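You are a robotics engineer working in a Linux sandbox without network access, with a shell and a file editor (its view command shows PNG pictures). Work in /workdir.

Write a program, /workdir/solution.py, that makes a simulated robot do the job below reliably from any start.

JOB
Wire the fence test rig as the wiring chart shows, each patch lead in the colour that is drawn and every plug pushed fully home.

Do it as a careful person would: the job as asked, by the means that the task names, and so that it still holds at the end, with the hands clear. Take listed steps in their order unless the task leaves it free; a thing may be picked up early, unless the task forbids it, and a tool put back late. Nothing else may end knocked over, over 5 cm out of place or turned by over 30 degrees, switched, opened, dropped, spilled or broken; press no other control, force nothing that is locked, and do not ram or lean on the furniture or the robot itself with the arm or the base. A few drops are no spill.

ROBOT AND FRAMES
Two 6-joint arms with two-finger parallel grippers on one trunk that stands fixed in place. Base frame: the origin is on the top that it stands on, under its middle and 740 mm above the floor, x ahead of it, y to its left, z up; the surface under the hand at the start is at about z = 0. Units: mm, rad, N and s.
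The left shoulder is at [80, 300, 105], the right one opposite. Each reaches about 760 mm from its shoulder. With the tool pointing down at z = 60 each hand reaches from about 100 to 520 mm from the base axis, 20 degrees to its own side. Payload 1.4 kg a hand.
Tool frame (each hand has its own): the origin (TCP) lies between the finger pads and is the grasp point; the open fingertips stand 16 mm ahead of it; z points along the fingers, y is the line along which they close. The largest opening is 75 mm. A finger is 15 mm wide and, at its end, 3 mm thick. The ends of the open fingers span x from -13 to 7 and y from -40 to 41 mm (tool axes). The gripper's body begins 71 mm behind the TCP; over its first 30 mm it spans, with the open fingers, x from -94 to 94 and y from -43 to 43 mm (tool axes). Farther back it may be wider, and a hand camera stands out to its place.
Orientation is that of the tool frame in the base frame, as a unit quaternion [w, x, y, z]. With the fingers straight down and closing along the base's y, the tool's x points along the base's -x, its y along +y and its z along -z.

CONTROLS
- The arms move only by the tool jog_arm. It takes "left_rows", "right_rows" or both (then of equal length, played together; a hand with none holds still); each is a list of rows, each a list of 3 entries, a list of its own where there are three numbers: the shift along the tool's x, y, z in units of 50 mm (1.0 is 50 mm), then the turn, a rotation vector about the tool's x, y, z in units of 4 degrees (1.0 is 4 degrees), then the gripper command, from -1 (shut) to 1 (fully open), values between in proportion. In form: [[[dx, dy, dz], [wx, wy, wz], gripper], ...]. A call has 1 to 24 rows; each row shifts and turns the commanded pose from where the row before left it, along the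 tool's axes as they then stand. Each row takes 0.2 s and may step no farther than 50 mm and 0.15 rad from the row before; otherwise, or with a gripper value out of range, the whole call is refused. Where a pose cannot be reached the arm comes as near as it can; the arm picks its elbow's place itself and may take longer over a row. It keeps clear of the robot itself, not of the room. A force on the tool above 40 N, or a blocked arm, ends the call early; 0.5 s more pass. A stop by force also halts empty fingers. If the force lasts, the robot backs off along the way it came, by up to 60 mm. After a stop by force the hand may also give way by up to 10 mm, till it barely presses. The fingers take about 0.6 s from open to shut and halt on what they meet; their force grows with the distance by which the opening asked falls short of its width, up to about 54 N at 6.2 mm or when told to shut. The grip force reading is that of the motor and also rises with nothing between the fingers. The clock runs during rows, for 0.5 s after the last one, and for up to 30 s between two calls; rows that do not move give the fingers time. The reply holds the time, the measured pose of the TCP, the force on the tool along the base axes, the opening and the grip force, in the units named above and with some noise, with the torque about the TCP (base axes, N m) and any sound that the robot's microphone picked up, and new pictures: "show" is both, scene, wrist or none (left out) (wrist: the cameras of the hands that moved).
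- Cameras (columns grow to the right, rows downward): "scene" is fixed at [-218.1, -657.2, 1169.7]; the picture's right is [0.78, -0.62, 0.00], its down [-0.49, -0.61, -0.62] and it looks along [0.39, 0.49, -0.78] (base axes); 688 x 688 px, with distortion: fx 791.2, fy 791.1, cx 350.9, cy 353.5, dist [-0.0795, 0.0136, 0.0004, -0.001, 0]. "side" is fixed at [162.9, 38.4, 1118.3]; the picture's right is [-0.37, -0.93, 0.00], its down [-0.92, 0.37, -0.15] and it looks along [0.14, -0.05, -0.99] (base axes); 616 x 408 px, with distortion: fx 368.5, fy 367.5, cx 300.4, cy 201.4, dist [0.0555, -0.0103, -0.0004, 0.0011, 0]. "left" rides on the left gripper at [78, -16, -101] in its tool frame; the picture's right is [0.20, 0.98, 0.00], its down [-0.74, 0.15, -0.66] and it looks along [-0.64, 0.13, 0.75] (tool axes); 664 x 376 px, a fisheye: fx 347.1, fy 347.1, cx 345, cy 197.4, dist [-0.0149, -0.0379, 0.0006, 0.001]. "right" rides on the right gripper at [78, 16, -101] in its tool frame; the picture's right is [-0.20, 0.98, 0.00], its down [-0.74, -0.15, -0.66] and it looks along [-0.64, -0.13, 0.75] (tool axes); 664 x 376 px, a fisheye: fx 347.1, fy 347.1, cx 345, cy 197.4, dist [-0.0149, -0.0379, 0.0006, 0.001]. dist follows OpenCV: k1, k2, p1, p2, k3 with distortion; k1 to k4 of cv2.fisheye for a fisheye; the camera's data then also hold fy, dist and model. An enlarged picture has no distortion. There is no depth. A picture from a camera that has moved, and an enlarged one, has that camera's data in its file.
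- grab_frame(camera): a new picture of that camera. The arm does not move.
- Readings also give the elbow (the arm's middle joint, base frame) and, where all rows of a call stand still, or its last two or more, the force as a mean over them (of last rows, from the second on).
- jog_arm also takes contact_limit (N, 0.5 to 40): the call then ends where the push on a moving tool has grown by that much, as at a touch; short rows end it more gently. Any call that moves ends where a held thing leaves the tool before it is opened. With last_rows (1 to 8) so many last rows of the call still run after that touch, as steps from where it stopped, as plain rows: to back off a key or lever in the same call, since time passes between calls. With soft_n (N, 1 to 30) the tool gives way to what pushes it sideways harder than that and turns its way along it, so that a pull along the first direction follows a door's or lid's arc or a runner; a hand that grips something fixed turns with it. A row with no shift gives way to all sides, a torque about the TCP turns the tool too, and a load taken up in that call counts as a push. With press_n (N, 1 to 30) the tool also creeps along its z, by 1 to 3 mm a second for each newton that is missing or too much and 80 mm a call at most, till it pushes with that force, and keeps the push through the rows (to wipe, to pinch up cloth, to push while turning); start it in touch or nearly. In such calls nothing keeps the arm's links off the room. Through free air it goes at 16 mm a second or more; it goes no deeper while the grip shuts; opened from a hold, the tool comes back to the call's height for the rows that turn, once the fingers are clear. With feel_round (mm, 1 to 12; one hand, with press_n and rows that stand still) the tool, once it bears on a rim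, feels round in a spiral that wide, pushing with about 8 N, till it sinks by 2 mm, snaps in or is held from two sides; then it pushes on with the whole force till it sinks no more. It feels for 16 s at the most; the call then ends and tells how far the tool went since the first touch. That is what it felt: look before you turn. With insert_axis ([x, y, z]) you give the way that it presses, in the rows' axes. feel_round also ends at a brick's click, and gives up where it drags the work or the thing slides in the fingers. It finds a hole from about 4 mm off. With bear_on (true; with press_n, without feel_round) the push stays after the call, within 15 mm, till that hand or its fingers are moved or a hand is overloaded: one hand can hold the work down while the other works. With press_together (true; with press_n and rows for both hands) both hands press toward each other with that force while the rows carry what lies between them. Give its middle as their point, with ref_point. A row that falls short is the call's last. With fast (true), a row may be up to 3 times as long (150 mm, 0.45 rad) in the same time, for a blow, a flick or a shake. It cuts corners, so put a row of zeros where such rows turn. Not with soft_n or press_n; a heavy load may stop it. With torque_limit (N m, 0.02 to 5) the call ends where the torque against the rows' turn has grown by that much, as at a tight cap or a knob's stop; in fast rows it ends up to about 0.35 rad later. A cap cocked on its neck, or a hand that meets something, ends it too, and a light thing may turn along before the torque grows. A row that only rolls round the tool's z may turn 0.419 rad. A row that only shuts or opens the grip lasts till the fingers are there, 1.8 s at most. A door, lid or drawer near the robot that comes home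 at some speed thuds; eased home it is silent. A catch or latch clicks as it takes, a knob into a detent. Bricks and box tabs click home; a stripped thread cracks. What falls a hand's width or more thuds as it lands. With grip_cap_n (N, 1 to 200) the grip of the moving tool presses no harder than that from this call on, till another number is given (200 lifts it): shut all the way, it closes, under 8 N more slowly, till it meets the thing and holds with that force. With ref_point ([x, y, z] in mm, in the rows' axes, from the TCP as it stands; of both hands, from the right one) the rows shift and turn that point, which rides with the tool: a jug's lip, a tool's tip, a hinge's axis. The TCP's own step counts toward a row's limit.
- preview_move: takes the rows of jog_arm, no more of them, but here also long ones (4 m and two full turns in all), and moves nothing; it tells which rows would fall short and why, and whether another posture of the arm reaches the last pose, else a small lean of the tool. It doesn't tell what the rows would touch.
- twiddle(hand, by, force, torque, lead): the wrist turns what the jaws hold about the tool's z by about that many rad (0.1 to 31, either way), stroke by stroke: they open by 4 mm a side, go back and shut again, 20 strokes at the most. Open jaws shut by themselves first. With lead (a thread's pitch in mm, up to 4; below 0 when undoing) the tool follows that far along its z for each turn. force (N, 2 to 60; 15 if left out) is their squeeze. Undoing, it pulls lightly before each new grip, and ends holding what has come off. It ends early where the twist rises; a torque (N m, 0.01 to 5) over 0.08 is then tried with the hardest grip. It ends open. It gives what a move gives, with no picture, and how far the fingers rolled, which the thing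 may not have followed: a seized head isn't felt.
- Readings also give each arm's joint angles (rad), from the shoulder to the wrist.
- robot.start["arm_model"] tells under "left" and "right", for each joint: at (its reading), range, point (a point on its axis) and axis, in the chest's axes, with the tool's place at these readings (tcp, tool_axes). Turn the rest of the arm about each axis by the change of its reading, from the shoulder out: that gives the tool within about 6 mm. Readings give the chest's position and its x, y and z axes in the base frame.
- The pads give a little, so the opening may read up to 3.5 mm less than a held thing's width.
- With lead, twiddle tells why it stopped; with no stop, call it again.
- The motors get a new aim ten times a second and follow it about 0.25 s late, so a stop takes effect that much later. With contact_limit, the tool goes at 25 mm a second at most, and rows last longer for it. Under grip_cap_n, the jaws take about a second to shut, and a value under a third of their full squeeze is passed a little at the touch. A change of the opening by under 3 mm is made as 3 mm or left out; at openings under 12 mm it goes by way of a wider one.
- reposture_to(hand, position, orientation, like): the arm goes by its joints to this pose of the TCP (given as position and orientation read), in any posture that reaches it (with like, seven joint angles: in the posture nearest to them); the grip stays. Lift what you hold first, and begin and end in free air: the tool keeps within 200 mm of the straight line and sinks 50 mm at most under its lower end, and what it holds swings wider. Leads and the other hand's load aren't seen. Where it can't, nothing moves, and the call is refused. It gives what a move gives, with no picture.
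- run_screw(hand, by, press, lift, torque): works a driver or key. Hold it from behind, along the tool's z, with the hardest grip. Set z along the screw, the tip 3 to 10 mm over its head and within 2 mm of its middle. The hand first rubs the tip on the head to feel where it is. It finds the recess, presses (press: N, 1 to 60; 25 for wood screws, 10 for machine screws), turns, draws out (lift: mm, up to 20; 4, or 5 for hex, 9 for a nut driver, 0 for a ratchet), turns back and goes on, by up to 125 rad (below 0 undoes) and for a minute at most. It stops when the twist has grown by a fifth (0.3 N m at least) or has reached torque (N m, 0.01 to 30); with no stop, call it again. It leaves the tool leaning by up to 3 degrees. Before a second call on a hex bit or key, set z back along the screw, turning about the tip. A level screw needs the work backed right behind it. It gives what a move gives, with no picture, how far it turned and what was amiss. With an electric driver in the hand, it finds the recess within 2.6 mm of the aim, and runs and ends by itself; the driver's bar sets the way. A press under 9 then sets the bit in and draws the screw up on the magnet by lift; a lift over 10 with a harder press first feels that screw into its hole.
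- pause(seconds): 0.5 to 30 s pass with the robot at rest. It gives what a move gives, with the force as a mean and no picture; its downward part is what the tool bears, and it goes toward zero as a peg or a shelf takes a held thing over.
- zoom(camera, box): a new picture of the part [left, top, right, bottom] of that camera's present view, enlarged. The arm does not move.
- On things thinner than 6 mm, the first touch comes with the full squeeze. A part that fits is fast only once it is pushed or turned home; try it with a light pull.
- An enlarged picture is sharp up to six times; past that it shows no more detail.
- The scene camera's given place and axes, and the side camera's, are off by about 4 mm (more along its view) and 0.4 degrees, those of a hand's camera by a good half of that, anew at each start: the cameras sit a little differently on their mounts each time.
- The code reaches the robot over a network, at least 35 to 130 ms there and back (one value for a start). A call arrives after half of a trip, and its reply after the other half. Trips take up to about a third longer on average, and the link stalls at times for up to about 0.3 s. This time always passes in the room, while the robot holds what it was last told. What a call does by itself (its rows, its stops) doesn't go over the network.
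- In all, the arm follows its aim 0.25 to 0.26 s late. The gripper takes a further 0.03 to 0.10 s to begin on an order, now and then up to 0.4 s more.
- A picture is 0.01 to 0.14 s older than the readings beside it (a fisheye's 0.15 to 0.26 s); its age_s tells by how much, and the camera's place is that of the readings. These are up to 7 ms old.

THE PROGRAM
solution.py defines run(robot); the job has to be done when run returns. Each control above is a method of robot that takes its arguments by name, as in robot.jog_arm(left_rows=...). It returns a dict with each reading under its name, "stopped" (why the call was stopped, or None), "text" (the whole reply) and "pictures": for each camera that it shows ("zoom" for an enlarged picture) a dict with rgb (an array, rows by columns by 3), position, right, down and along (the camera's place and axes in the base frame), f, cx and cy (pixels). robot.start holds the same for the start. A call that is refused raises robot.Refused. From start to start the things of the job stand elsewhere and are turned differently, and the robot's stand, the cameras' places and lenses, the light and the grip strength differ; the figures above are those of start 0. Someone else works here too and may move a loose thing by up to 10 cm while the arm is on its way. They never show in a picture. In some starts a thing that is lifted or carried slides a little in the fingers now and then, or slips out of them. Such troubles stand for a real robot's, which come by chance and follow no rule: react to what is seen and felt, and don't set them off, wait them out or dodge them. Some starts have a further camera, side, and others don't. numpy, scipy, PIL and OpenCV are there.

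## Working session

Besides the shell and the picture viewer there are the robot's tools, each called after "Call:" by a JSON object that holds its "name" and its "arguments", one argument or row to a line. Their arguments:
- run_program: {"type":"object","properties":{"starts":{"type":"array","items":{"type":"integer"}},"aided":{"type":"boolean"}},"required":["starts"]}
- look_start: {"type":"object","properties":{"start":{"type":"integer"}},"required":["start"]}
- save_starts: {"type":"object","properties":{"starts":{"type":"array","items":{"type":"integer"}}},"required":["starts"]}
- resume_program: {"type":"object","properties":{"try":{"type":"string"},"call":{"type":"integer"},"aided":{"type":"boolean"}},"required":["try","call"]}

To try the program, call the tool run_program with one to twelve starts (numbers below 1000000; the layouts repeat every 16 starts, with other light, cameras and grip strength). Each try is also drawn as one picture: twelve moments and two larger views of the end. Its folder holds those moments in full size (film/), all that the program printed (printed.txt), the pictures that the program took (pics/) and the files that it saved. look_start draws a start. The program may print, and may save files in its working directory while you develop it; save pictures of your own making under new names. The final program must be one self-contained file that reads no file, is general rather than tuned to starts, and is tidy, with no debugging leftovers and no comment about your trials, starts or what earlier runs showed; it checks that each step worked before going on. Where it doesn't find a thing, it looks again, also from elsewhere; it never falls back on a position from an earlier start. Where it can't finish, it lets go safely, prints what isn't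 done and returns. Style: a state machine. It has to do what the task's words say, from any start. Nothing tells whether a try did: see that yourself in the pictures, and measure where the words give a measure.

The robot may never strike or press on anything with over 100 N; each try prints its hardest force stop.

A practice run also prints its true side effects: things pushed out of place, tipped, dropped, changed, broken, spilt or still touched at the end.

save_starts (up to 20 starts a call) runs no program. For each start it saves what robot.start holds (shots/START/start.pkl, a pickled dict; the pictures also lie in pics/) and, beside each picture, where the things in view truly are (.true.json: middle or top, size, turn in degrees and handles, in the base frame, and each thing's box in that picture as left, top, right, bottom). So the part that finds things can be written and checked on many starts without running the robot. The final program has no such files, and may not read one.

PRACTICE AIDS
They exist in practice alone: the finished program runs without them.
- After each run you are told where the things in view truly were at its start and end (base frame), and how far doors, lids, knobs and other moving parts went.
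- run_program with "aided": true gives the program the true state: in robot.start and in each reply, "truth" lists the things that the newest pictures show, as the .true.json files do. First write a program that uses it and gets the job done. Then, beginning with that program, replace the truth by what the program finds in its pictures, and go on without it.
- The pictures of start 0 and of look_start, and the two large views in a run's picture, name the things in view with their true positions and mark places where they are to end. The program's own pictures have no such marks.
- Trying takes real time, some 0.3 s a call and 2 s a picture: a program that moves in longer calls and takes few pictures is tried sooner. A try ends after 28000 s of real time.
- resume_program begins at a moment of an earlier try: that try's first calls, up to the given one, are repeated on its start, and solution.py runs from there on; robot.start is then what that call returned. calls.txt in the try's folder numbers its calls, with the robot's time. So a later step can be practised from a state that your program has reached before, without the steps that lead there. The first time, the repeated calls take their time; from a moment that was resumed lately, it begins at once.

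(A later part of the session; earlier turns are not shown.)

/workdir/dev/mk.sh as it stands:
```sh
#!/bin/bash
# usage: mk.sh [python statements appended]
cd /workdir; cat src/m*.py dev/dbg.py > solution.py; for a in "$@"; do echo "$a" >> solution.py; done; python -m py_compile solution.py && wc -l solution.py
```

```bash
cd /workdir; cat src/m8_job.py
```

```text
# ---------------------------------------------------------------- the job, as a state machine

class State(enum.Enum):
    CALIBRATE = enum.auto()
    SURVEY = enum.auto()
    CHOOSE = enum.auto()
    INSPECT = enum.auto()
    GRASP = enum.auto()
    AIM = enum.auto()
    SEEK = enum.auto()
    PRESS = enum.auto()
    RELEASE = enum.auto()
    RELAY = enum.auto()
    LAY_DOWN = enum.auto()
    TUG = enum.auto()
    CHECK = enum.auto()
    RESEAT = enum.auto()
    RECOVER = enum.auto()
    FINISH = enum.auto()
    DONE = enum.auto()


class Job:
    """One method for each state; each returns the next state."""
    SEARCH_POSES = [  # of the left hand (x, y, z, heading, tilt), mirrored for the right
        (240, 130, 140, -0.3, 0.5), (260, 60, 120, -0.1, 0.45), (220, 220, 170, -0.6, 0.5), (200, 120, 170, 0., 0.6),
        (280, 100, 150, 0.3, 0.4), (280, 100, 150, -0.7, 0.4)]
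    CALIBRATION_POSES = [  # of the left hand (distance from the rig, y, z, heading, tilt, roll)
        (190, 40, 90, -0.5, 0.7, -0.43), (110, 40, 90, 0., 0., 0.), (110, 170, 90, -0.5, 0.35, 0.43),
        (270, 170, 160, 0., 0.7, -0.43), (110, 170, 90, 0.5, 0.7, -0.43), (110, 170, 90, 0.5, 0.7, 0.43),
        (110, 300, 90, -0.5, 0.7, -0.43), (90, 250, 70, 0., 0.7, 0.)]
    ENOUGH = 0.55  # a view's worth at which the bench is seen well
    RECOVERIES = 12  # stopped moves after which the job is given up

    def __init__(self, robot):
        self.cell = Cell(robot)
        self.calibration = self.cell.calibration
        self.bench = self.planner = self.move = self.arm = self.hole = self.line = None
        self.posts, self.leads, self.doubtful, self.checked = [], [], [], False
        self.moves = self.searches = self.unseen = self.recoveries = self.attempts = self.regrasps = 0

    @property
    def rig(self):
        return self.calibration.rig

    def run(self, state=State.CALIBRATE):
        while state is not State.DONE:
            try:
                state = getattr(self, state.name.lower())()
            except (Blocked, self.cell.robot.Refused) as trouble:
                print('%s: %s' % (state.name.lower(), trouble))
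                self.recoveries += 1
                state = State.DONE if state is State.FINISH else State.RECOVER

    # -------- getting to know the rig

    def calibrate(self):
        if not all(self.find_rig(arm) and self.calibrate_arm(arm) for arm in self.cell.arms.values()):
            print('The rig was not found.')
            return State.FINISH
        for view in list(self.calibration.sightings):
            self.calibration.note(view, measure_sockets(view, self.calibration.rig, 3.))
        self.calibration.solve()
        self.bench = Bench(self.calibration, self.cell.filled)
        self.posts = list(self.survey_posts())
        self.planner = Planner(self.cell, self.bench, np.max([worth for _, _, _, worth in self.posts], 0))
        return State.SURVEY

    def find_rig(self, arm):
        """Looks about until this arm's camera has seen the charge controller twice."""
        count = 0
        for x, y, z, heading, tilt in self.SEARCH_POSES:
            q = self.cell.reach(arm.hand, np.array([x, y * arm.side, z]), tool_axes(heading * arm.side, tilt),
                                WIDE_OPEN, 20.)
            if q is not None and count < 2:
                self.cell.travel(arm, q)
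                view = self.cell.look(arm)
                self.calibration.note(view, find_controller(view))
                count += view in self.calibration.sightings
        if count:
            if self.calibration.rig is None:
                self.calibration.guess_rig()
            self.calibration.solve(1.5)
        return count > 0

    def calibrate_arm(self, arm):
        """Measures the sockets from many sides, and the fingertips in the same pictures."""
        calibration = self.calibration
        views = [view for view in calibration.sightings if view.hand == arm.hand]
        for view in views:
            calibration.note(view, measure_sockets(view, calibration.rig, 8.))
        calibration.solve(0.3)
        for distance, y, z, heading, tilt, roll in self.CALIBRATION_POSES:
            rot = tool_axes(heading * arm.side, 0.) @ turn([-roll * arm.side, 0., 0.]) @ turn([0., -tilt, 0.])
            face = calibration.rig.socket('BAT -')[0]
            choices = [self.cell.reach(arm.hand, np.array([face - distance - back, y * arm.side, z + back / 2]), rot,
                                       WIDE_OPEN, 30.) for back in (0., 25., 50.)]
            for q in [q for q in choices if q is not None][:1]:
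                self.cell.travel(arm, q)
                views.append(self.cell.look(arm))
                calibration.note(views[-1], measure_sockets(views[-1], calibration.rig, 10.))
                calibration.solve(0.3)
        tips = [find_fingertip([calibration.place(view) for view in views], side) for side in (-1, 1)]
        calibration.fingertips += [(arm.hand,) + tip for tip in tips if tip is not None]
        return calibration.solve(0.3) < 0.02 and sum(view in calibration.sightings for view in views) >= 4

    # -------- finding the leads

    def survey_posts(self):
        """Poses to look at the bench from, each with the worth of its view; far out, the hand has to lean."""
        grid = itertools.product(HANDS, range(-140, 360, 70), range(-60, 660, 90), (-0.9, 0., 0.9))
        for hand, depth, y, heading in grid:
            position = np.array([self.rig.origin[0] - depth, y * self.cell.arms[hand].side, 160.])
            for tilt in (0.1, 0.3, 0.55) if depth <= 70 else (0.1,):
                q = self.cell.reach(hand, position, tool_axes(heading, tilt), PICK_OPENING, 25.)
                if q is not None and self.bench.in_zone(position):
                    worth = self.bench.worth(self.cell.imagine(hand, q, PICK_OPENING), Bench.COARSE)
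                    yield hand, q, position, cv2.erode(worth, np.ones((3, 3)))
                    break

    def survey(self):
        """Takes pictures from above until the parts of the bench that may have changed are seen."""
        posts, wanted = list(self.posts), np.maximum(self.bench.interest, 0.4 * (self.searches > 1))
        random = np.random.default_rng(self.moves + self.searches)
        luck = list(random.uniform(1. if self.searches < 2 else 0.5, 1., len(posts)))
        while posts:
            quality = cv2.resize(self.bench.quality, wanted.shape[::-1], interpolation=cv2.INTER_AREA)
            need = wanted * (1 - quality / 0.6)
            gains = np.array([(need * np.maximum(np.minimum(worth, self.ENOUGH) - quality, 0)).sum()
                              for _, _, _, worth in posts])
            if gains.max() < (3.5 if self.searches else 11.):
                break
            ways = np.array([np.linalg.norm(self.cell.arms[hand].pose[0] - position) + 300 * self.cell.arms[hand].parked
                             for hand, _, position, _ in posts])
            best = int(np.argmax(gains * luck / (1 + ways / 700)))
            (hand, q, _, _), _ = posts.pop(best), luck.pop(best)
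            try:
                self.cell.travel(self.cell.arms[hand], q, PICK_OPENING)
            except NoWay:
                continue
            self.bench.add(self.steadied(self.cell.look(self.cell.arms[hand])), 0.58 if self.searches < 3 else 0.45)
        return State.CHOOSE

    def steadied(self, view):
        """Uses the sockets in a view to better the calibration and the view's own pose."""
        sockets = measure_sockets(view, self.rig, 7., self.cell.filled)
        if len(sockets) > 2 and len(self.calibration.sightings) < 44:
            self.calibration.note(view, sockets)
            self.calibration.solve(rounds=2)
        self.calibration.refine(view, sockets)
        return view

    def choose(self):
        """Pairs the plugs up and picks the next move; looks harder first if some have gone missing."""
        if self.moves >= 70 or len(self.cell.filled) == len(SOCKETS):
            return State.FINISH if self.checked or self.moves >= 70 else State.CHECK
        if self.cell.pops:
            return State.CHECK
        found = [lead for colour in COLOURS for lead in find_leads(self.bench, colour, self.leads)]
        unseen = len(SOCKETS) - len(self.cell.filled) - sum(len(lead.loose) for lead in found)
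        self.move = self.planner.choose(found) if unseen <= self.unseen or self.searches > 1 else None
        if self.move is None:
            self.searches += 1
            if self.searches > 1:
                self.bench.forget()
            return State.SURVEY if self.searches <= 4 else State.FINISH
        self.leads, self.arm, self.unseen = found, self.cell.arms[self.move.grip.hand], unseen
        self.moves, self.searches, self.attempts, self.checked = self.moves + 1, 0, 0, False
        return State.INSPECT if self.move.piece is None else State.TUG

    def disturbed(self, margin=55.):
        """Forgets the part of the bench that the present move may have changed."""
        move, hand = self.move, self.arm.pose[0][None]
        before = np.vstack([move.lead.outline] + [end_point(self.rig, end) for end in move.lead.ends])
        if move.landing is None:
            self.bench.forget(np.vstack([before, hand, hand - 190 * self.rig.axes[:, 0]]), margin)
        else:
            touching = [lead.outline for lead in self.leads if beyond(lead.outline, before).min() < 10]
            self.bench.forget(np.vstack(touching + [before]), margin)
            self.bench.forget(np.vstack([move.landing.outline, hand]), margin + 25.)
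            self.bench.expect(move.landing.outline)

    def setback(self, what):
        print('%s %s plug' % (what, self.move.plug.colour))
        self.planner.setbacks.append(self.move.plug.position)
        self.bench.forget(self.move.lead.outline, 110.)
        return State.SURVEY

    # -------- picking a plug up

    def inspect(self):
        """Hovers over the plug and measures how it lies."""
        move, arm = self.move, self.arm
        position, rot = move.grip.pose(move.plug)
        self.cell.travel(arm, self.cell.reach(arm.hand, position + HOVER * UP, rot, PICK_OPENING, 0.), PICK_OPENING)
        arm.settle(position + HOVER * UP, rot)
        view = self.cell.look(arm, move.plug.around((-30, 0, 32), (-21, 21)))
        plug = fit_plug(view, move.plug, (3.5, 3., 2., 0.2, 0.06, 0.09))
        if plug.score < 0.82:
            plug = max(plug, search_plug(view, move.plug), key=lambda fit: fit.score)
        if plug.score < 0.66 or not shows_colour(view, plug):
            return self.setback('Could not make out a')
        plug.position[2] = max(REST_HEIGHT, plug.position[2] - 1.2)
        awry = abs(wrap(plug.heading - move.plug.heading)) > 0.5 or not self.planner.can_grasp(move.grip, plug)
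        buried = crossed(view, plug) and not self.planner.troubles(plug)
        move.lead.ends[move.end] = plug
        if awry or buried:
            self.planner.setbacks += [plug.position] * (3 if buried else 1)
            self.bench.correct(plug)
            return State.CHOOSE
        pitch = math.asin(plug.axes[2, 0])
        for share in (1., 0.7, 0.4) if move.socket and move.grip == Grip(arm.hand) and abs(pitch) > 0.2 else ():
            leaning = Grip(arm.hand, PLUGGING_TILT + share * pitch)  # a plug tipped by a cable is taken as it lies
            if self.planner.can_grasp(leaning, plug):
                move.grip = leaning
                return State.INSPECT
        return State.GRASP

    def grasp(self):
        """Takes the plug, and draws its pin out from under any cable before it is lifted."""
        move, arm = self.move, self.arm
        position, rot = move.grip.pose(move.plug, 0.8 + 3.7 * (self.planner.troubles(move.plug) % 2))
        arm.slide(position + 19 * UP, rot, 2)
        arm.slide(position, rot, 4, 2)
        short = position[2] - arm.pose[0][2]
        if short < -3.:  # a finger rests on a cable
            arm.slide(position + 1.5 * short * UP, rot, 2, 2)
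            position[2] = max(position[2], arm.pose[0][2] - 1.)
            arm.slide(position, rot, 2)
        lying = move.plug.into(*arm.pose)
        if not (arm.grip(0.) and self.holding()):
            arm.grip(PICK_OPENING - 4)
            arm.slide(position + HOVER * UP, rot, 3)
            return self.setback('Got no clean hold of a')
        pin = unit(lying.axes[:, 0] * [1, 0, 1])
        arm.held = Plug(lying.colour, lying.position * [1, 0, 1], np.array([pin, [0, 1, 0], np.cross(pin, [0, 1, 0])]).T)
        clear = position - 18 * level(move.plug.heading) + 2 * UP
        if self.cell.reach(arm.hand, clear, rot, 14., 3.) is not None:
            arm.slide(clear, rot, 3)
        return State.AIM if move.socket else State.RELAY if move.flight else State.LAY_DOWN

    def holding(self):
        return 12.2 < self.arm.width < 15.2

    # -------- plugging it in

    def tip(self):
        """The held pin's tip from the hole, in the rig's axes."""
        return (self.arm.held.out_of(*self.arm.pose).at(PIN_END) - self.hole) @ self.rig.axes

    def joints_at(self, offset):
        return self.arm.joints_for(*plugging_pose(self.arm.held, self.rig, self.hole, offset))

    def aim(self):
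        """Holds the pin before the socket and measures both in one picture."""
        arm, name = self.arm, self.move.socket
        self.attempts += 1
        self.hole = self.rig.socket(name) if self.attempts == 1 else self.hole
        pose = plugging_pose(arm.held, self.rig, self.hole, (-10., 0., 0.))
        goal = self.cell.reach(arm.hand, *pose, 14., 3.)
        if self.attempts > 6 or goal is None or self.cell.reach(
                arm.hand, *plugging_pose(arm.held, self.rig, self.hole, (SEATED, 0., 0.)), 14., 1.) is None:
            self.planner.setbacks.append(self.move.plug.position)
            return State.LAY_DOWN
        if self.attempts == 1:
            self.cell.travel(arm, goal)
        else:
            arm.slide(*pose, 3, 0)
        arm.settle(*pose)
        if not self.holding():
            return State.RECOVER
        names = sorted(SOCKETS, key=lambda other: (abs(SOCKETS[other][0] - SOCKETS[name][0]), other in self.cell.filled))[:2]
        guess = arm.held.out_of(*arm.pose)
        view = self.cell.look(arm, np.vstack([centre + box_corners((0,), (-15, 15), (-15, 15)) for centre in (
            guess.at(-BODY_HALF), self.rig.socket(names[0]), self.rig.socket(names[1]))]))
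        plug = fit_held(view, guess)
        if plug.score > 0.5:
            arm.held = plug.into(view.tcp, view.tool)
        by_middle = 2. < (tool_axes(0., PLUGGING_TILT) @ arm.held.position)[0] < 19.
        if self.regrasps < 2 and (plug.score < 0.66 or not by_middle):
            self.regrasps += 1
            return State.LAY_DOWN
        if plug.score <= 0.5:
            return State.AIM
        self.hole = self.rig.socket(name) + socket_shift(view, self.rig, names, plug)
        turned = np.linalg.norm(turn_vector(plugging_pose(arm.held, self.rig, self.hole, 0 * UP)[1] @ pose[1].T))
        return State.SEEK if np.linalg.norm(self.tip()[1:]) < 5. and turned < 0.06 else State.AIM

    def seek(self):
        """Wipes the pin lightly over the socket in a spiral, and feels whether it has sunk in."""
        wide = 3.2 + 0.4 * self.attempts
        self.arm.glide([self.joints_at((depth, 0., 0.)) for depth in (-8., -6., -4., -4.)])
        offsets = [(-2., 0., 0.), (0., 0., 0.), (1., 0., 0.)] + [
            (1., radius * math.cos(0.9 * k), radius * math.sin(0.9 * k)) for k, radius in enumerate(np.linspace(0.6, wide, 21))]
        self.arm.glide([self.joints_at(offset) for offset in offsets], [0., 0., 1.] + [2.] * 21)
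        self.cell.heard, self.line = '', self.tip()[1:]
        if self.push((10., 10., 2), (10., 10., 2)) and self.tip()[0] > 5.:
            return State.PRESS
        return self.draw_back()

    def push(self, *strokes):
        """Moves the pin along the socket's axis by strokes of (depth, force, rows). False if it was stopped."""
        commands = [self.arm.aim]
        for depth, force, rows in strokes:
            q = self.joints_at(np.r_[depth, self.line])
            commands += list(np.linspace(commands[-1], q + self.arm.push_offset(q, force), rows + 1)[1:])
        return self.arm.send(commands[1:])

    def draw_back(self):
        """Draws the pin out again with a light pull. A plug that withstands it is home already."""
        self.push((5., 0., 2), (-6., -3., 3), (-12., 0., 2), (-12., 0., 1))
        if self.holding() and self.tip()[0] > SEATED - 5.:
            self.push((SEATED, 0., 5), (SEATED, 0., 1))
            return State.RELEASE
        return State.AIM if self.holding() else State.RECOVER

    def press(self):
        """Pushes and eases off, each time harder, until the plug is heard to snap home."""
        for force in np.array([26., 30., 34.]) + min(2. * self.attempts - 2., 5.):
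            ran = self.push((12., force, 4), (12., force, 2), (SEATED, 0., 5), (SEATED, 0., 1))
            if 'snap' in self.cell.heard:
                return State.RELEASE
            if not ran or self.tip()[0] < 5.:
                break
        return self.draw_back()

    def release(self):
        """Lets go, and sees in a picture whether the plug stays in its socket."""
        arm, move, (position, rot) = self.arm, self.move, self.arm.pose
        guess, arm.held, self.regrasps = arm.held.out_of(position, rot), None, 0
        arm.grip(24.)
        view = self.cell.look(arm, guess.at(-BODY_HALF) + box_corners((0, 27), (-16, 16), (-16, 16)))
        plug = fit_plug(view, guess, (3., 1.5, 1.5, 0.2, 0.04, 0.04))
        arm.slide(position + 30 * UP - 5 * self.rig.axes[:, 0], rot, 3, 0)
        self.cell.filled.append(move.socket)
        self.planner.laid.clear()
        self.disturbed()
        move.lead.ends[move.end] = move.socket
        if self.doubtful:
            return State.RESEAT
        if plug.score < 0.5 or self.rig.to_rig(plug.at(BODY_HALF))[0] < -4.:
            return State.CHECK
        return State.CHOOSE if len(self.cell.filled) == len(SOCKETS) else State.SURVEY

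    # -------- making sure that the plugs have stayed in

    def check(self):
        """Looks at the seated plugs from above, two at a time, for any that have come out or stand proud."""
        self.cell.pops, self.checked, self.moves = 0, True, self.moves + 1
        for pair in zip(list(SOCKETS)[::2], list(SOCKETS)[1::2]):
            position = self.rig.to_base([-60., -(SOCKETS[pair[0]][0] + SOCKETS[pair[1]][0]) / 2, 110.])
            arm = self.cell.arms[HANDS[int(position[1] < 0)]]
            names = [name for name in pair if name in self.cell.filled]
            q = self.cell.reach(arm.hand, position, tool_axes(self.rig.heading, 0.3), WIDE_OPEN, 5.)
            if names and q is not None:
                self.cell.travel(arm, q, WIDE_OPEN)
                self.check_plugs(arm, names)
        return State.RESEAT

    def check_plugs(self, arm, names):
        homes = [Plug(SOCKETS[name][1], self.rig.socket(name) - BODY_HALF * self.rig.axes[:, 0], self.rig.axes)
                 for name in names]
        view = self.cell.look(arm, np.vstack([home.around((-45, 30), (-18, 18)) for home in homes]))
        for name, home in zip(names, homes):
            plug = fit_plug(view, home, (5., 1.5, 0.7, 0.2, 0.04, 0.04))
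            if plug.score < 0.6 and locate_disc(view, self.rig, name, 5.) is not None:
                self.unplugged(name)
            elif plug.score < 0.5:
                self.doubtful.append((name, home))
            elif protrusion(view, self.rig, name, plug) > 1.5:
                self.doubtful.append((name, plug))

    def unplugged(self, name):
        """Takes note that a plug has left its socket."""
        print('The plug in %s has come out' % name)
        self.cell.filled.remove(name)
        wire = next(wire for wire in CHART if name in wire)
        self.bench.forget(arch(self.rig, wire), 90.)

    def reseat(self):
        """Puts the open fingers round a doubtful plug, to look at it closely and push it home if need be."""
        if not self.doubtful:
            return State.SURVEY if len(self.cell.filled) < len(SOCKETS) else State.CHOOSE
        name, before = self.doubtful.pop()
        wire, self.hole = next(wire for wire in CHART if name in wire), self.rig.socket(name)
        grip = Grip(HANDS[int(self.hole[1] < 0)])
        (position, rot), arm = grip.pose(before), self.cell.arms[grip.hand]
        self.cell.travel(arm, arm.joints_for(position + HOVER * UP, rot), 24.)
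        arm.settle(position + HOVER * UP, rot)
        view = self.cell.look(arm, before.around((-30, 0, 32), (-21, 21)))
        plug = fit_plug(view, before, (4., 2., 1.5, 0.2, 0.06, 0.06))
        if plug.score < 0.5 and (before.score < 0.5 or locate_disc(view, self.rig, name, 5.) is not None):
            self.unplugged(name)
            return State.RESEAT
        if before.score < 0.5 and self.rig.to_rig(plug.at(BODY_HALF))[0] > -2.5:
            return State.RESEAT
        plug = before if plug.score < 0.5 else plug
        arm.slide(*grip.pose(plug), 5, 2)
        self.cell.filled.remove(name)
        spot = Plug(wire[2], self.rig.to_base([-80., -SOCKETS[name][0], REST_HEIGHT]), self.rig.axes)
        lead = Lead(wire[2], [spot if each == name else each for each in wire[:2]], arch(self.rig, wire)[:, :2])
        self.move = Move(lead, wire.index(name), grip, name)
        self.arm, self.attempts, self.checked, self.cell.heard = arm, 2, False, ''
        arm.held = plug.into(*arm.pose)
        arm.grip(0.)
        self.line = self.tip()[1:]
        return State.PRESS if self.holding() else State.RELEASE

    # -------- putting things down

    def relay(self):
        """Hoists the whole lead by the held plug, carries it and folds it down at its new place."""
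        (position, rot), rows = self.arm.pose, self.move.flight
        aside = self.arm.joints_for(position + 22 * UP, rot) - rows[0]
        rows = [q + aside * max(0., 1. - k / 12) for k, q in enumerate(rows)]
        self.arm.glide([(self.arm.joints + rows[0]) / 2] + rows)
        if not self.holding():
            return State.RECOVER
        self.arm.slide(*self.laying_pose(self.move.spot), 4)
        self.let_go()
        self.move.lead.ends, self.move.lead.path = self.move.landing.ends, self.move.landing.path
        return State.SURVEY

    def laying_pose(self, spot):
        held, grip = self.arm.held, self.move.grip
        rot = tool_axes(grip.heading(spot), grip.tilt)
        position = spot.position + (1.5 + BODY_HALF * abs(rot[2] @ held.axes[:, 0])) * UP - rot @ held.position
        return np.maximum(position, [-1e4, -1e4, 1. - (rot @ FINGERTIP)[2]]), rot

    def lay_down(self):
        """Lays the held plug on the move's spot, or on a clear one nearby, or back where it was."""
        arm, move = self.arm, self.move
        spots = self.planner.spots(self.rig.along(arm.pose[0]), self.rig.heading + 0.7 * wrap(move.plug.heading - self.rig.heading))
        for spot in ([] if move.spot is None else [move.spot]) + spots[:60] + [move.plug]:
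            position, rot = self.laying_pose(spot)
            over = self.cell.reach(arm.hand, position + 20 * UP, rot, PICK_OPENING, 3.)
            if over is not None and self.cell.reach(arm.hand, position, rot, PICK_OPENING, 2.) is not None:
                self.cell.travel(arm, over)
                arm.slide(position, rot, 4)
                break
        self.let_go()
        return State.SURVEY

    def let_go(self):
        """Opens the fingers wide and lifts them off the plug."""
        arm = self.arm
        laid, arm.held = arm.held.out_of(*arm.pose), None
        arm.grip(DROP_OPENING)
        position, rot = arm.pose
        arm.slide(position + HOVER * UP, rot, 3, 0)
        self.disturbed()
        self.move.lead.ends[self.move.end] = laid
        self.planner.laid.append(laid.position)

    def tug(self):
        """Pinches a cable and draws it away from the boxes."""
        move, arm = self.move, self.arm
        position, rot = move.grip.pose(move.piece, 0.)
        self.planner.setbacks.append(move.piece.position)
        self.cell.travel(arm, self.cell.reach(arm.hand, position + HOVER * UP, rot, PICK_OPENING, 0.), 17.)
        arm.settle(position + HOVER * UP, rot)
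        arm.slide(position, rot, 5, 2)
        arm.grip(0.)
        if arm.width < 6.:
            position, rot = move.grip.pose(move.spot, 12.)
            arm.slide(position, rot, 8)
        arm.grip(17.)
        arm.slide(position + HOVER * UP, rot, 3, 0)
        self.disturbed(80.)
        return State.SURVEY

    # -------- when things go wrong, and the end

    def recover(self):
        """After a drop or a stop: puts a held plug back where it lay, and looks at the whole bench anew."""
        if self.bench is None:
            return State.CALIBRATE if self.recoveries < 3 else State.FINISH
        self.bench.forget()
        if self.arm is not None and self.arm.held is not None:
            self.planner.setbacks.append(self.move.plug.position)
            if self.holding() and self.move.spot is not self.move.plug:
                self.move.spot, self.move.landing = self.move.plug, None
                return State.LAY_DOWN
            print('Lost hold of a %s plug' % self.arm.held.colour)
            self.let_go()
        return State.SURVEY if self.recoveries <= self.RECOVERIES else State.FINISH

    def finish(self):
        for arm in self.cell.arms.values():
            if not arm.parked:
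                self.cell.park(arm)
        undone = ['%s to %s (%s)' % wire for wire in CHART if not set(wire[:2]) <= set(self.cell.filled)]
        print('Not wired: ' + '; '.join(undone) if undone else 'The rig is wired as the chart shows.')
        return State.DONE


def run(robot):
    Job(robot).run()
```

```bash
cd /workdir; bash dev/mk.sh; cat dev/dbg.py; ls runs | tail -20; df -h /workdir | tail -1
```

```text
2453 solution.py


# ======== development harness (not part of the final program)
import pickle, time, traceback, os
np.set_printoptions(precision=1, suppress=True, linewidth=200)
class Stream:
    n = 0; f = None
    def __len__(s): return s.n
    def append(s, x):
        s.n += 1
        if s.f: pickle.dump(x, s.f); s.f.flush()
class Notes(list):
    f = None
    def append(s, x):
        list.append(s, x)
        if s.f: s.f.write(x + '\n'); s.f.flush()
LOG, NOTES = Stream(), Notes()
def read_log(run):
    path = '/workdir/runs/%s/log' % run
    if os.path.exists(path + '.pkl'): return pickle.load(open(path + '.pkl', 'rb'))
    out, f = [], open(path + '.stream', 'rb')
    try:
        while True: out.append(pickle.load(f))
    except (EOFError, pickle.UnpicklingError): return out[0], out[1:]
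STOP_AFTER = 99
def say(*a):
    NOTES.append('[%d] ' % len(LOG) + ' '.join(str(x) for x in a))
_print = print
def print(*a):
    say('PRINT', *a); _print('[%d]' % len(LOG), *a)
def pack(rep):
    return dict(rep, pictures={k: dict(p, rgb=cv2.imencode('.png', np.asarray(p['rgb'], np.uint8), [cv2.IMWRITE_PNG_COMPRESSION, 1])[1].tobytes()) for k, p in (rep.get('pictures') or {}).items()})
def unpack(rep):
    return dict(rep, pictures={k: dict(p, rgb=cv2.imdecode(np.frombuffer(p['rgb'], np.uint8), 1) if isinstance(p['rgb'], bytes) else p['rgb']) for k, p in (rep.get('pictures') or {}).items()})
class Rec:
    def __init__(s, robot, replay=()):
        s.r = robot; s.Refused = robot.Refused; s.replay = list(replay); s.start = robot.start
    def __getattr__(s, name):
        def call(**kw):
            rep = unpack(s.replay.pop(0)[2]) if s.replay else getattr(s.r, name)(**kw)
            LOG.append((name, kw, pack(rep)))
            if rep.get('stopped') or 'out of reach' in rep['text']: say('STOP', rep.get('stopped'), [k + str(v) for k, v in rep.items() if 'reach' in k])
            if rep.get('heard'): say('heard', rep['heard'])
            return rep
        return call
def top_image(job):
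    b = job.bench; im = np.clip(b.rgb[..., ::-1] * 150, 0, 255).astype(np.uint8).copy(); im[b.quality == 0] = (70, 30, 70)
    P = lambda p: tuple(int(round(x)) for x in Bench.cell(np.asarray(p)[:2]))
    for n in SOCKETS: cv2.circle(im, P(job.rig.socket(n)), 5, (255, 255, 255), -1 if n in job.cell.filled else 1)
    for l in job.leads:
        for p in (l.path if l.path is not None else [])[::2]: cv2.circle(im, P(p), 1, (255, 255, 255), -1)
        for k in l.loose: cv2.putText(im, 'LR'[k], P(l.ends[k].at(34)), 0, 0.4, (255, 255, 255), 1)
    for c in COLOURS:
        for p in b.plugs(c): cv2.arrowedLine(im, P(p.position), P(p.at(28)), (255, 255, 0), 1)
    m = job.move
    if m: cv2.arrowedLine(im, P(m.plug.position), P(job.rig.socket(m.socket) if m.spot is None else m.spot.position), (0, 255, 255), 1, tipLength=0.05)
    if m and m.landing: cv2.polylines(im, [np.array([P(p) for p in m.landing.path])], False, (0, 255, 255), 1)
    cv2.putText(im, 'move %d call %d' % (job.moves, len(LOG)), (5, 20), 0, 0.6, (255, 255, 255), 1)
    return im
def draw_fit(v, p):
    im = np.clip(v.rgb[..., ::-1], 0, 255).astype(np.uint8).copy()
    pl, _, _ = plug_edges((v.origin - p.position) @ p.axes)
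    for x in v.pixels(p.position + pl @ p.axes.T):
        if np.isfinite(x).all(): cv2.circle(im, (int(x[0] * 16), int(x[1] * 16)), 28, (255, 255, 0), -1, cv2.LINE_AA, 4)
    im = im[::-1, ::-1].copy(); cv2.putText(im, '%d %s %.2f' % (len(LOG), CUR[0], p.score), (5, 30), 0, 1.0, (0, 255, 255), 2)
    return im
CUR = ['']
def wrapf(owner, name, after):
    f = owner[name] if isinstance(owner, dict) else getattr(owner, name)
    def g(*a, **k):
        r = f(*a, **k); after(r, *a, **k); return r
    if isinstance(owner, dict): owner[name] = g
    else: setattr(owner, name, g)
def _fit(p, v, g, *a, **k):
    if len(a) > 1 and a[1] in (24, 200): return
    say('  fit %.2f' % p.score, p.colour, p.position, 'moved', (p.position - g.position) @ g.axes, np.degrees(turn_vector(g.axes.T @ p.axes)), 'in hand', (p.position - v.tcp) @ v.tool @ tool_axes(0, PLUGGING_TILT).T)
    cv2.imwrite('fit_%04d.jpg' % len(LOG), draw_fit(v, p))
wrapf(globals(), 'fit_plug', _fit)
wrapf(globals(), 'fit_held', lambda p, v, g: _fit(p, v, g) if p.score < 0.78 or np.linalg.norm(p.position - g.position) > 5 else None)
wrapf(globals(), 'search_plug', lambda p, v, g: (say('  WIDE'), _fit(p, v, g)))
wrapf(globals(), 'crossed', lambda r, *a: r and say('PRINT crossed'))
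wrapf(globals(), 'socket_shift', lambda r, *a: say('  ring', r))
wrapf(Arm, 'settle', lambda r, s, p, rot: say('  settle err', s.pose[0] - p, 'fric', s.friction * 1000))
wrapf(Arm, 'slide', lambda r, s, p, rot, *a: say('  slide err', s.pose[0] - p, np.degrees(turn_vector(s.pose[1] @ rot.T)), 'tipz %.1f' % (s.pose[0] + s.pose[1] @ FINGERTIP)[2]))
wrapf(Arm, 'grip', lambda r, s, o: say('  grip', o, s.width, s.cell.reply[s.hand + '_grip_force']))
wrapf(Job, 'push', lambda r, s, *a: say('  push', a[0], s.tip(), s.cell.reply.get(s.arm.hand + '_mean force')))
def _state(name):
    f = getattr(Job, name)
    def g(s):
        CUR[0] = name; t0 = time.process_time(); n0 = len(LOG)
        if name == 'survey' and s.moves >= STOP_AFTER: f(s); s.move = None; cv2.imwrite('top_end.jpg', top_image(s)); return State.FINISH
        r = f(s); extra = ''
        if name == 'choose':
            m = s.move if r in (State.INSPECT, State.TUG) else None; s.move, keep = m, s.move
            cv2.imwrite('top_%04d.jpg' % len(LOG), top_image(s)); s.move = keep
            if m: extra = 'MOVE %d: %s %s end %d u=%.0f hd=%.0f -> %s %s' % (s.moves, m.grip.hand, m.lead.colour, m.end, s.rig.along(m.plug.position), np.degrees(m.plug.heading), m.socket, '' if m.spot is None else '%s u=%.0f d=%.0f hd=%.0f tilt %.1f %s' % ('RELAY' if m.flight else 'TUG' if m.piece else 'shift', s.rig.along(m.spot.position), -s.rig.to_rig(m.spot.position)[0], np.degrees(m.spot.heading), m.grip.tilt, m.grip.backward))
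        if name in ('calibrate', 'finish') and s.calibration.rig:
            for h in HANDS:
                a = s.calibration.values[s.calibration._part(h)]; say('  ', h, np.degrees(a[:6]), np.degrees(a[6:9]), a[9:12], np.degrees(a[12:15]), a[15:])
            extra = str(s.calibration.values[-3:] * [1, 1, 57.3]) + ' tips %d posts %d sightings %s' % (len(s.calibration.fingertips), len(s.posts), [len(x[0]) for x in s.calibration.sightings.values()])
        if name in ('aim', 'seek') and s.arm.held is not None and s.hole is not None: extra = 'tip %s' % s.tip()
        say(name, '->', r.name, 't=%.0f cpu=%.1f calls=%d' % (s.cell.reply['time'], time.process_time() - t0, len(LOG) - n0), extra)
        return r
    setattr(Job, name, g)
for _s in State:
    if _s is not State.DONE: _state(_s.name.lower())
REPLAY = RESUME = None
def resumed(rec, robot, name, state, unfill=()):
    d = pickle.load(open('/workdir/dev/state_%s.pkl' % name, 'rb')); rec.start = d['start']; job = Job(rec); cal = job.calibration
    job.cell.reply = robot.start; cal.values[:] = cal.prior[:] = d['values']; cal.SPREAD = cal.SPREAD * 0.01; cal.rig = Rig(*cal.values[-3:])
    job.cell.filled += [n for n in d['filled'] if n not in unfill]
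    for h, a in job.cell.arms.items(): a.aim, a.friction, a.lean, a.opening, a.parked = (a.joints,) + d['arms'][h][1:]
    job.bench = Bench(cal, job.cell.filled); job.posts = list(job.survey_posts()); job.planner = Planner(job.cell, job.bench, np.max([p[3] for p in job.posts], 0))
    return job, State[state]
def run(robot):
    t0 = time.time(); replay = []; start = robot.start
    if REPLAY:
        old = read_log(REPLAY[0]); start = old[0]; replay = old[1][:REPLAY[1]]; del old
    rec = Rec(robot, replay); rec.start = start
    LOG.f, NOTES.f = open('log.stream', 'wb'), open('notes.txt', 'w'); pickle.dump(start, LOG.f)
    try:
        job, state = resumed(rec, robot, *RESUME) if RESUME else (Job(rec), State.CALIBRATE)
        job.run(state)
    except Exception:
        print(traceback.format_exc()[-1500:])
    finally:
        import resource
        say('real %.0f s, cpu %.0f s, %d MB' % (time.time() - t0, time.process_time(), resource.getrusage(0).ru_maxrss / 1000))
        LOG.f.close(); NOTES.f.close()
020_start7
020_start8
020_start9
021_start1
022_start16
022_start19
022_start22
022_start24
022_start27
022_start29
022_start30
022_start31
023_start32
023_start33
023_start34
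023_start35
023_start36
023_start37
023_start39
023_start41
/dev/vda        252G  9.3G   72G  12% /
```

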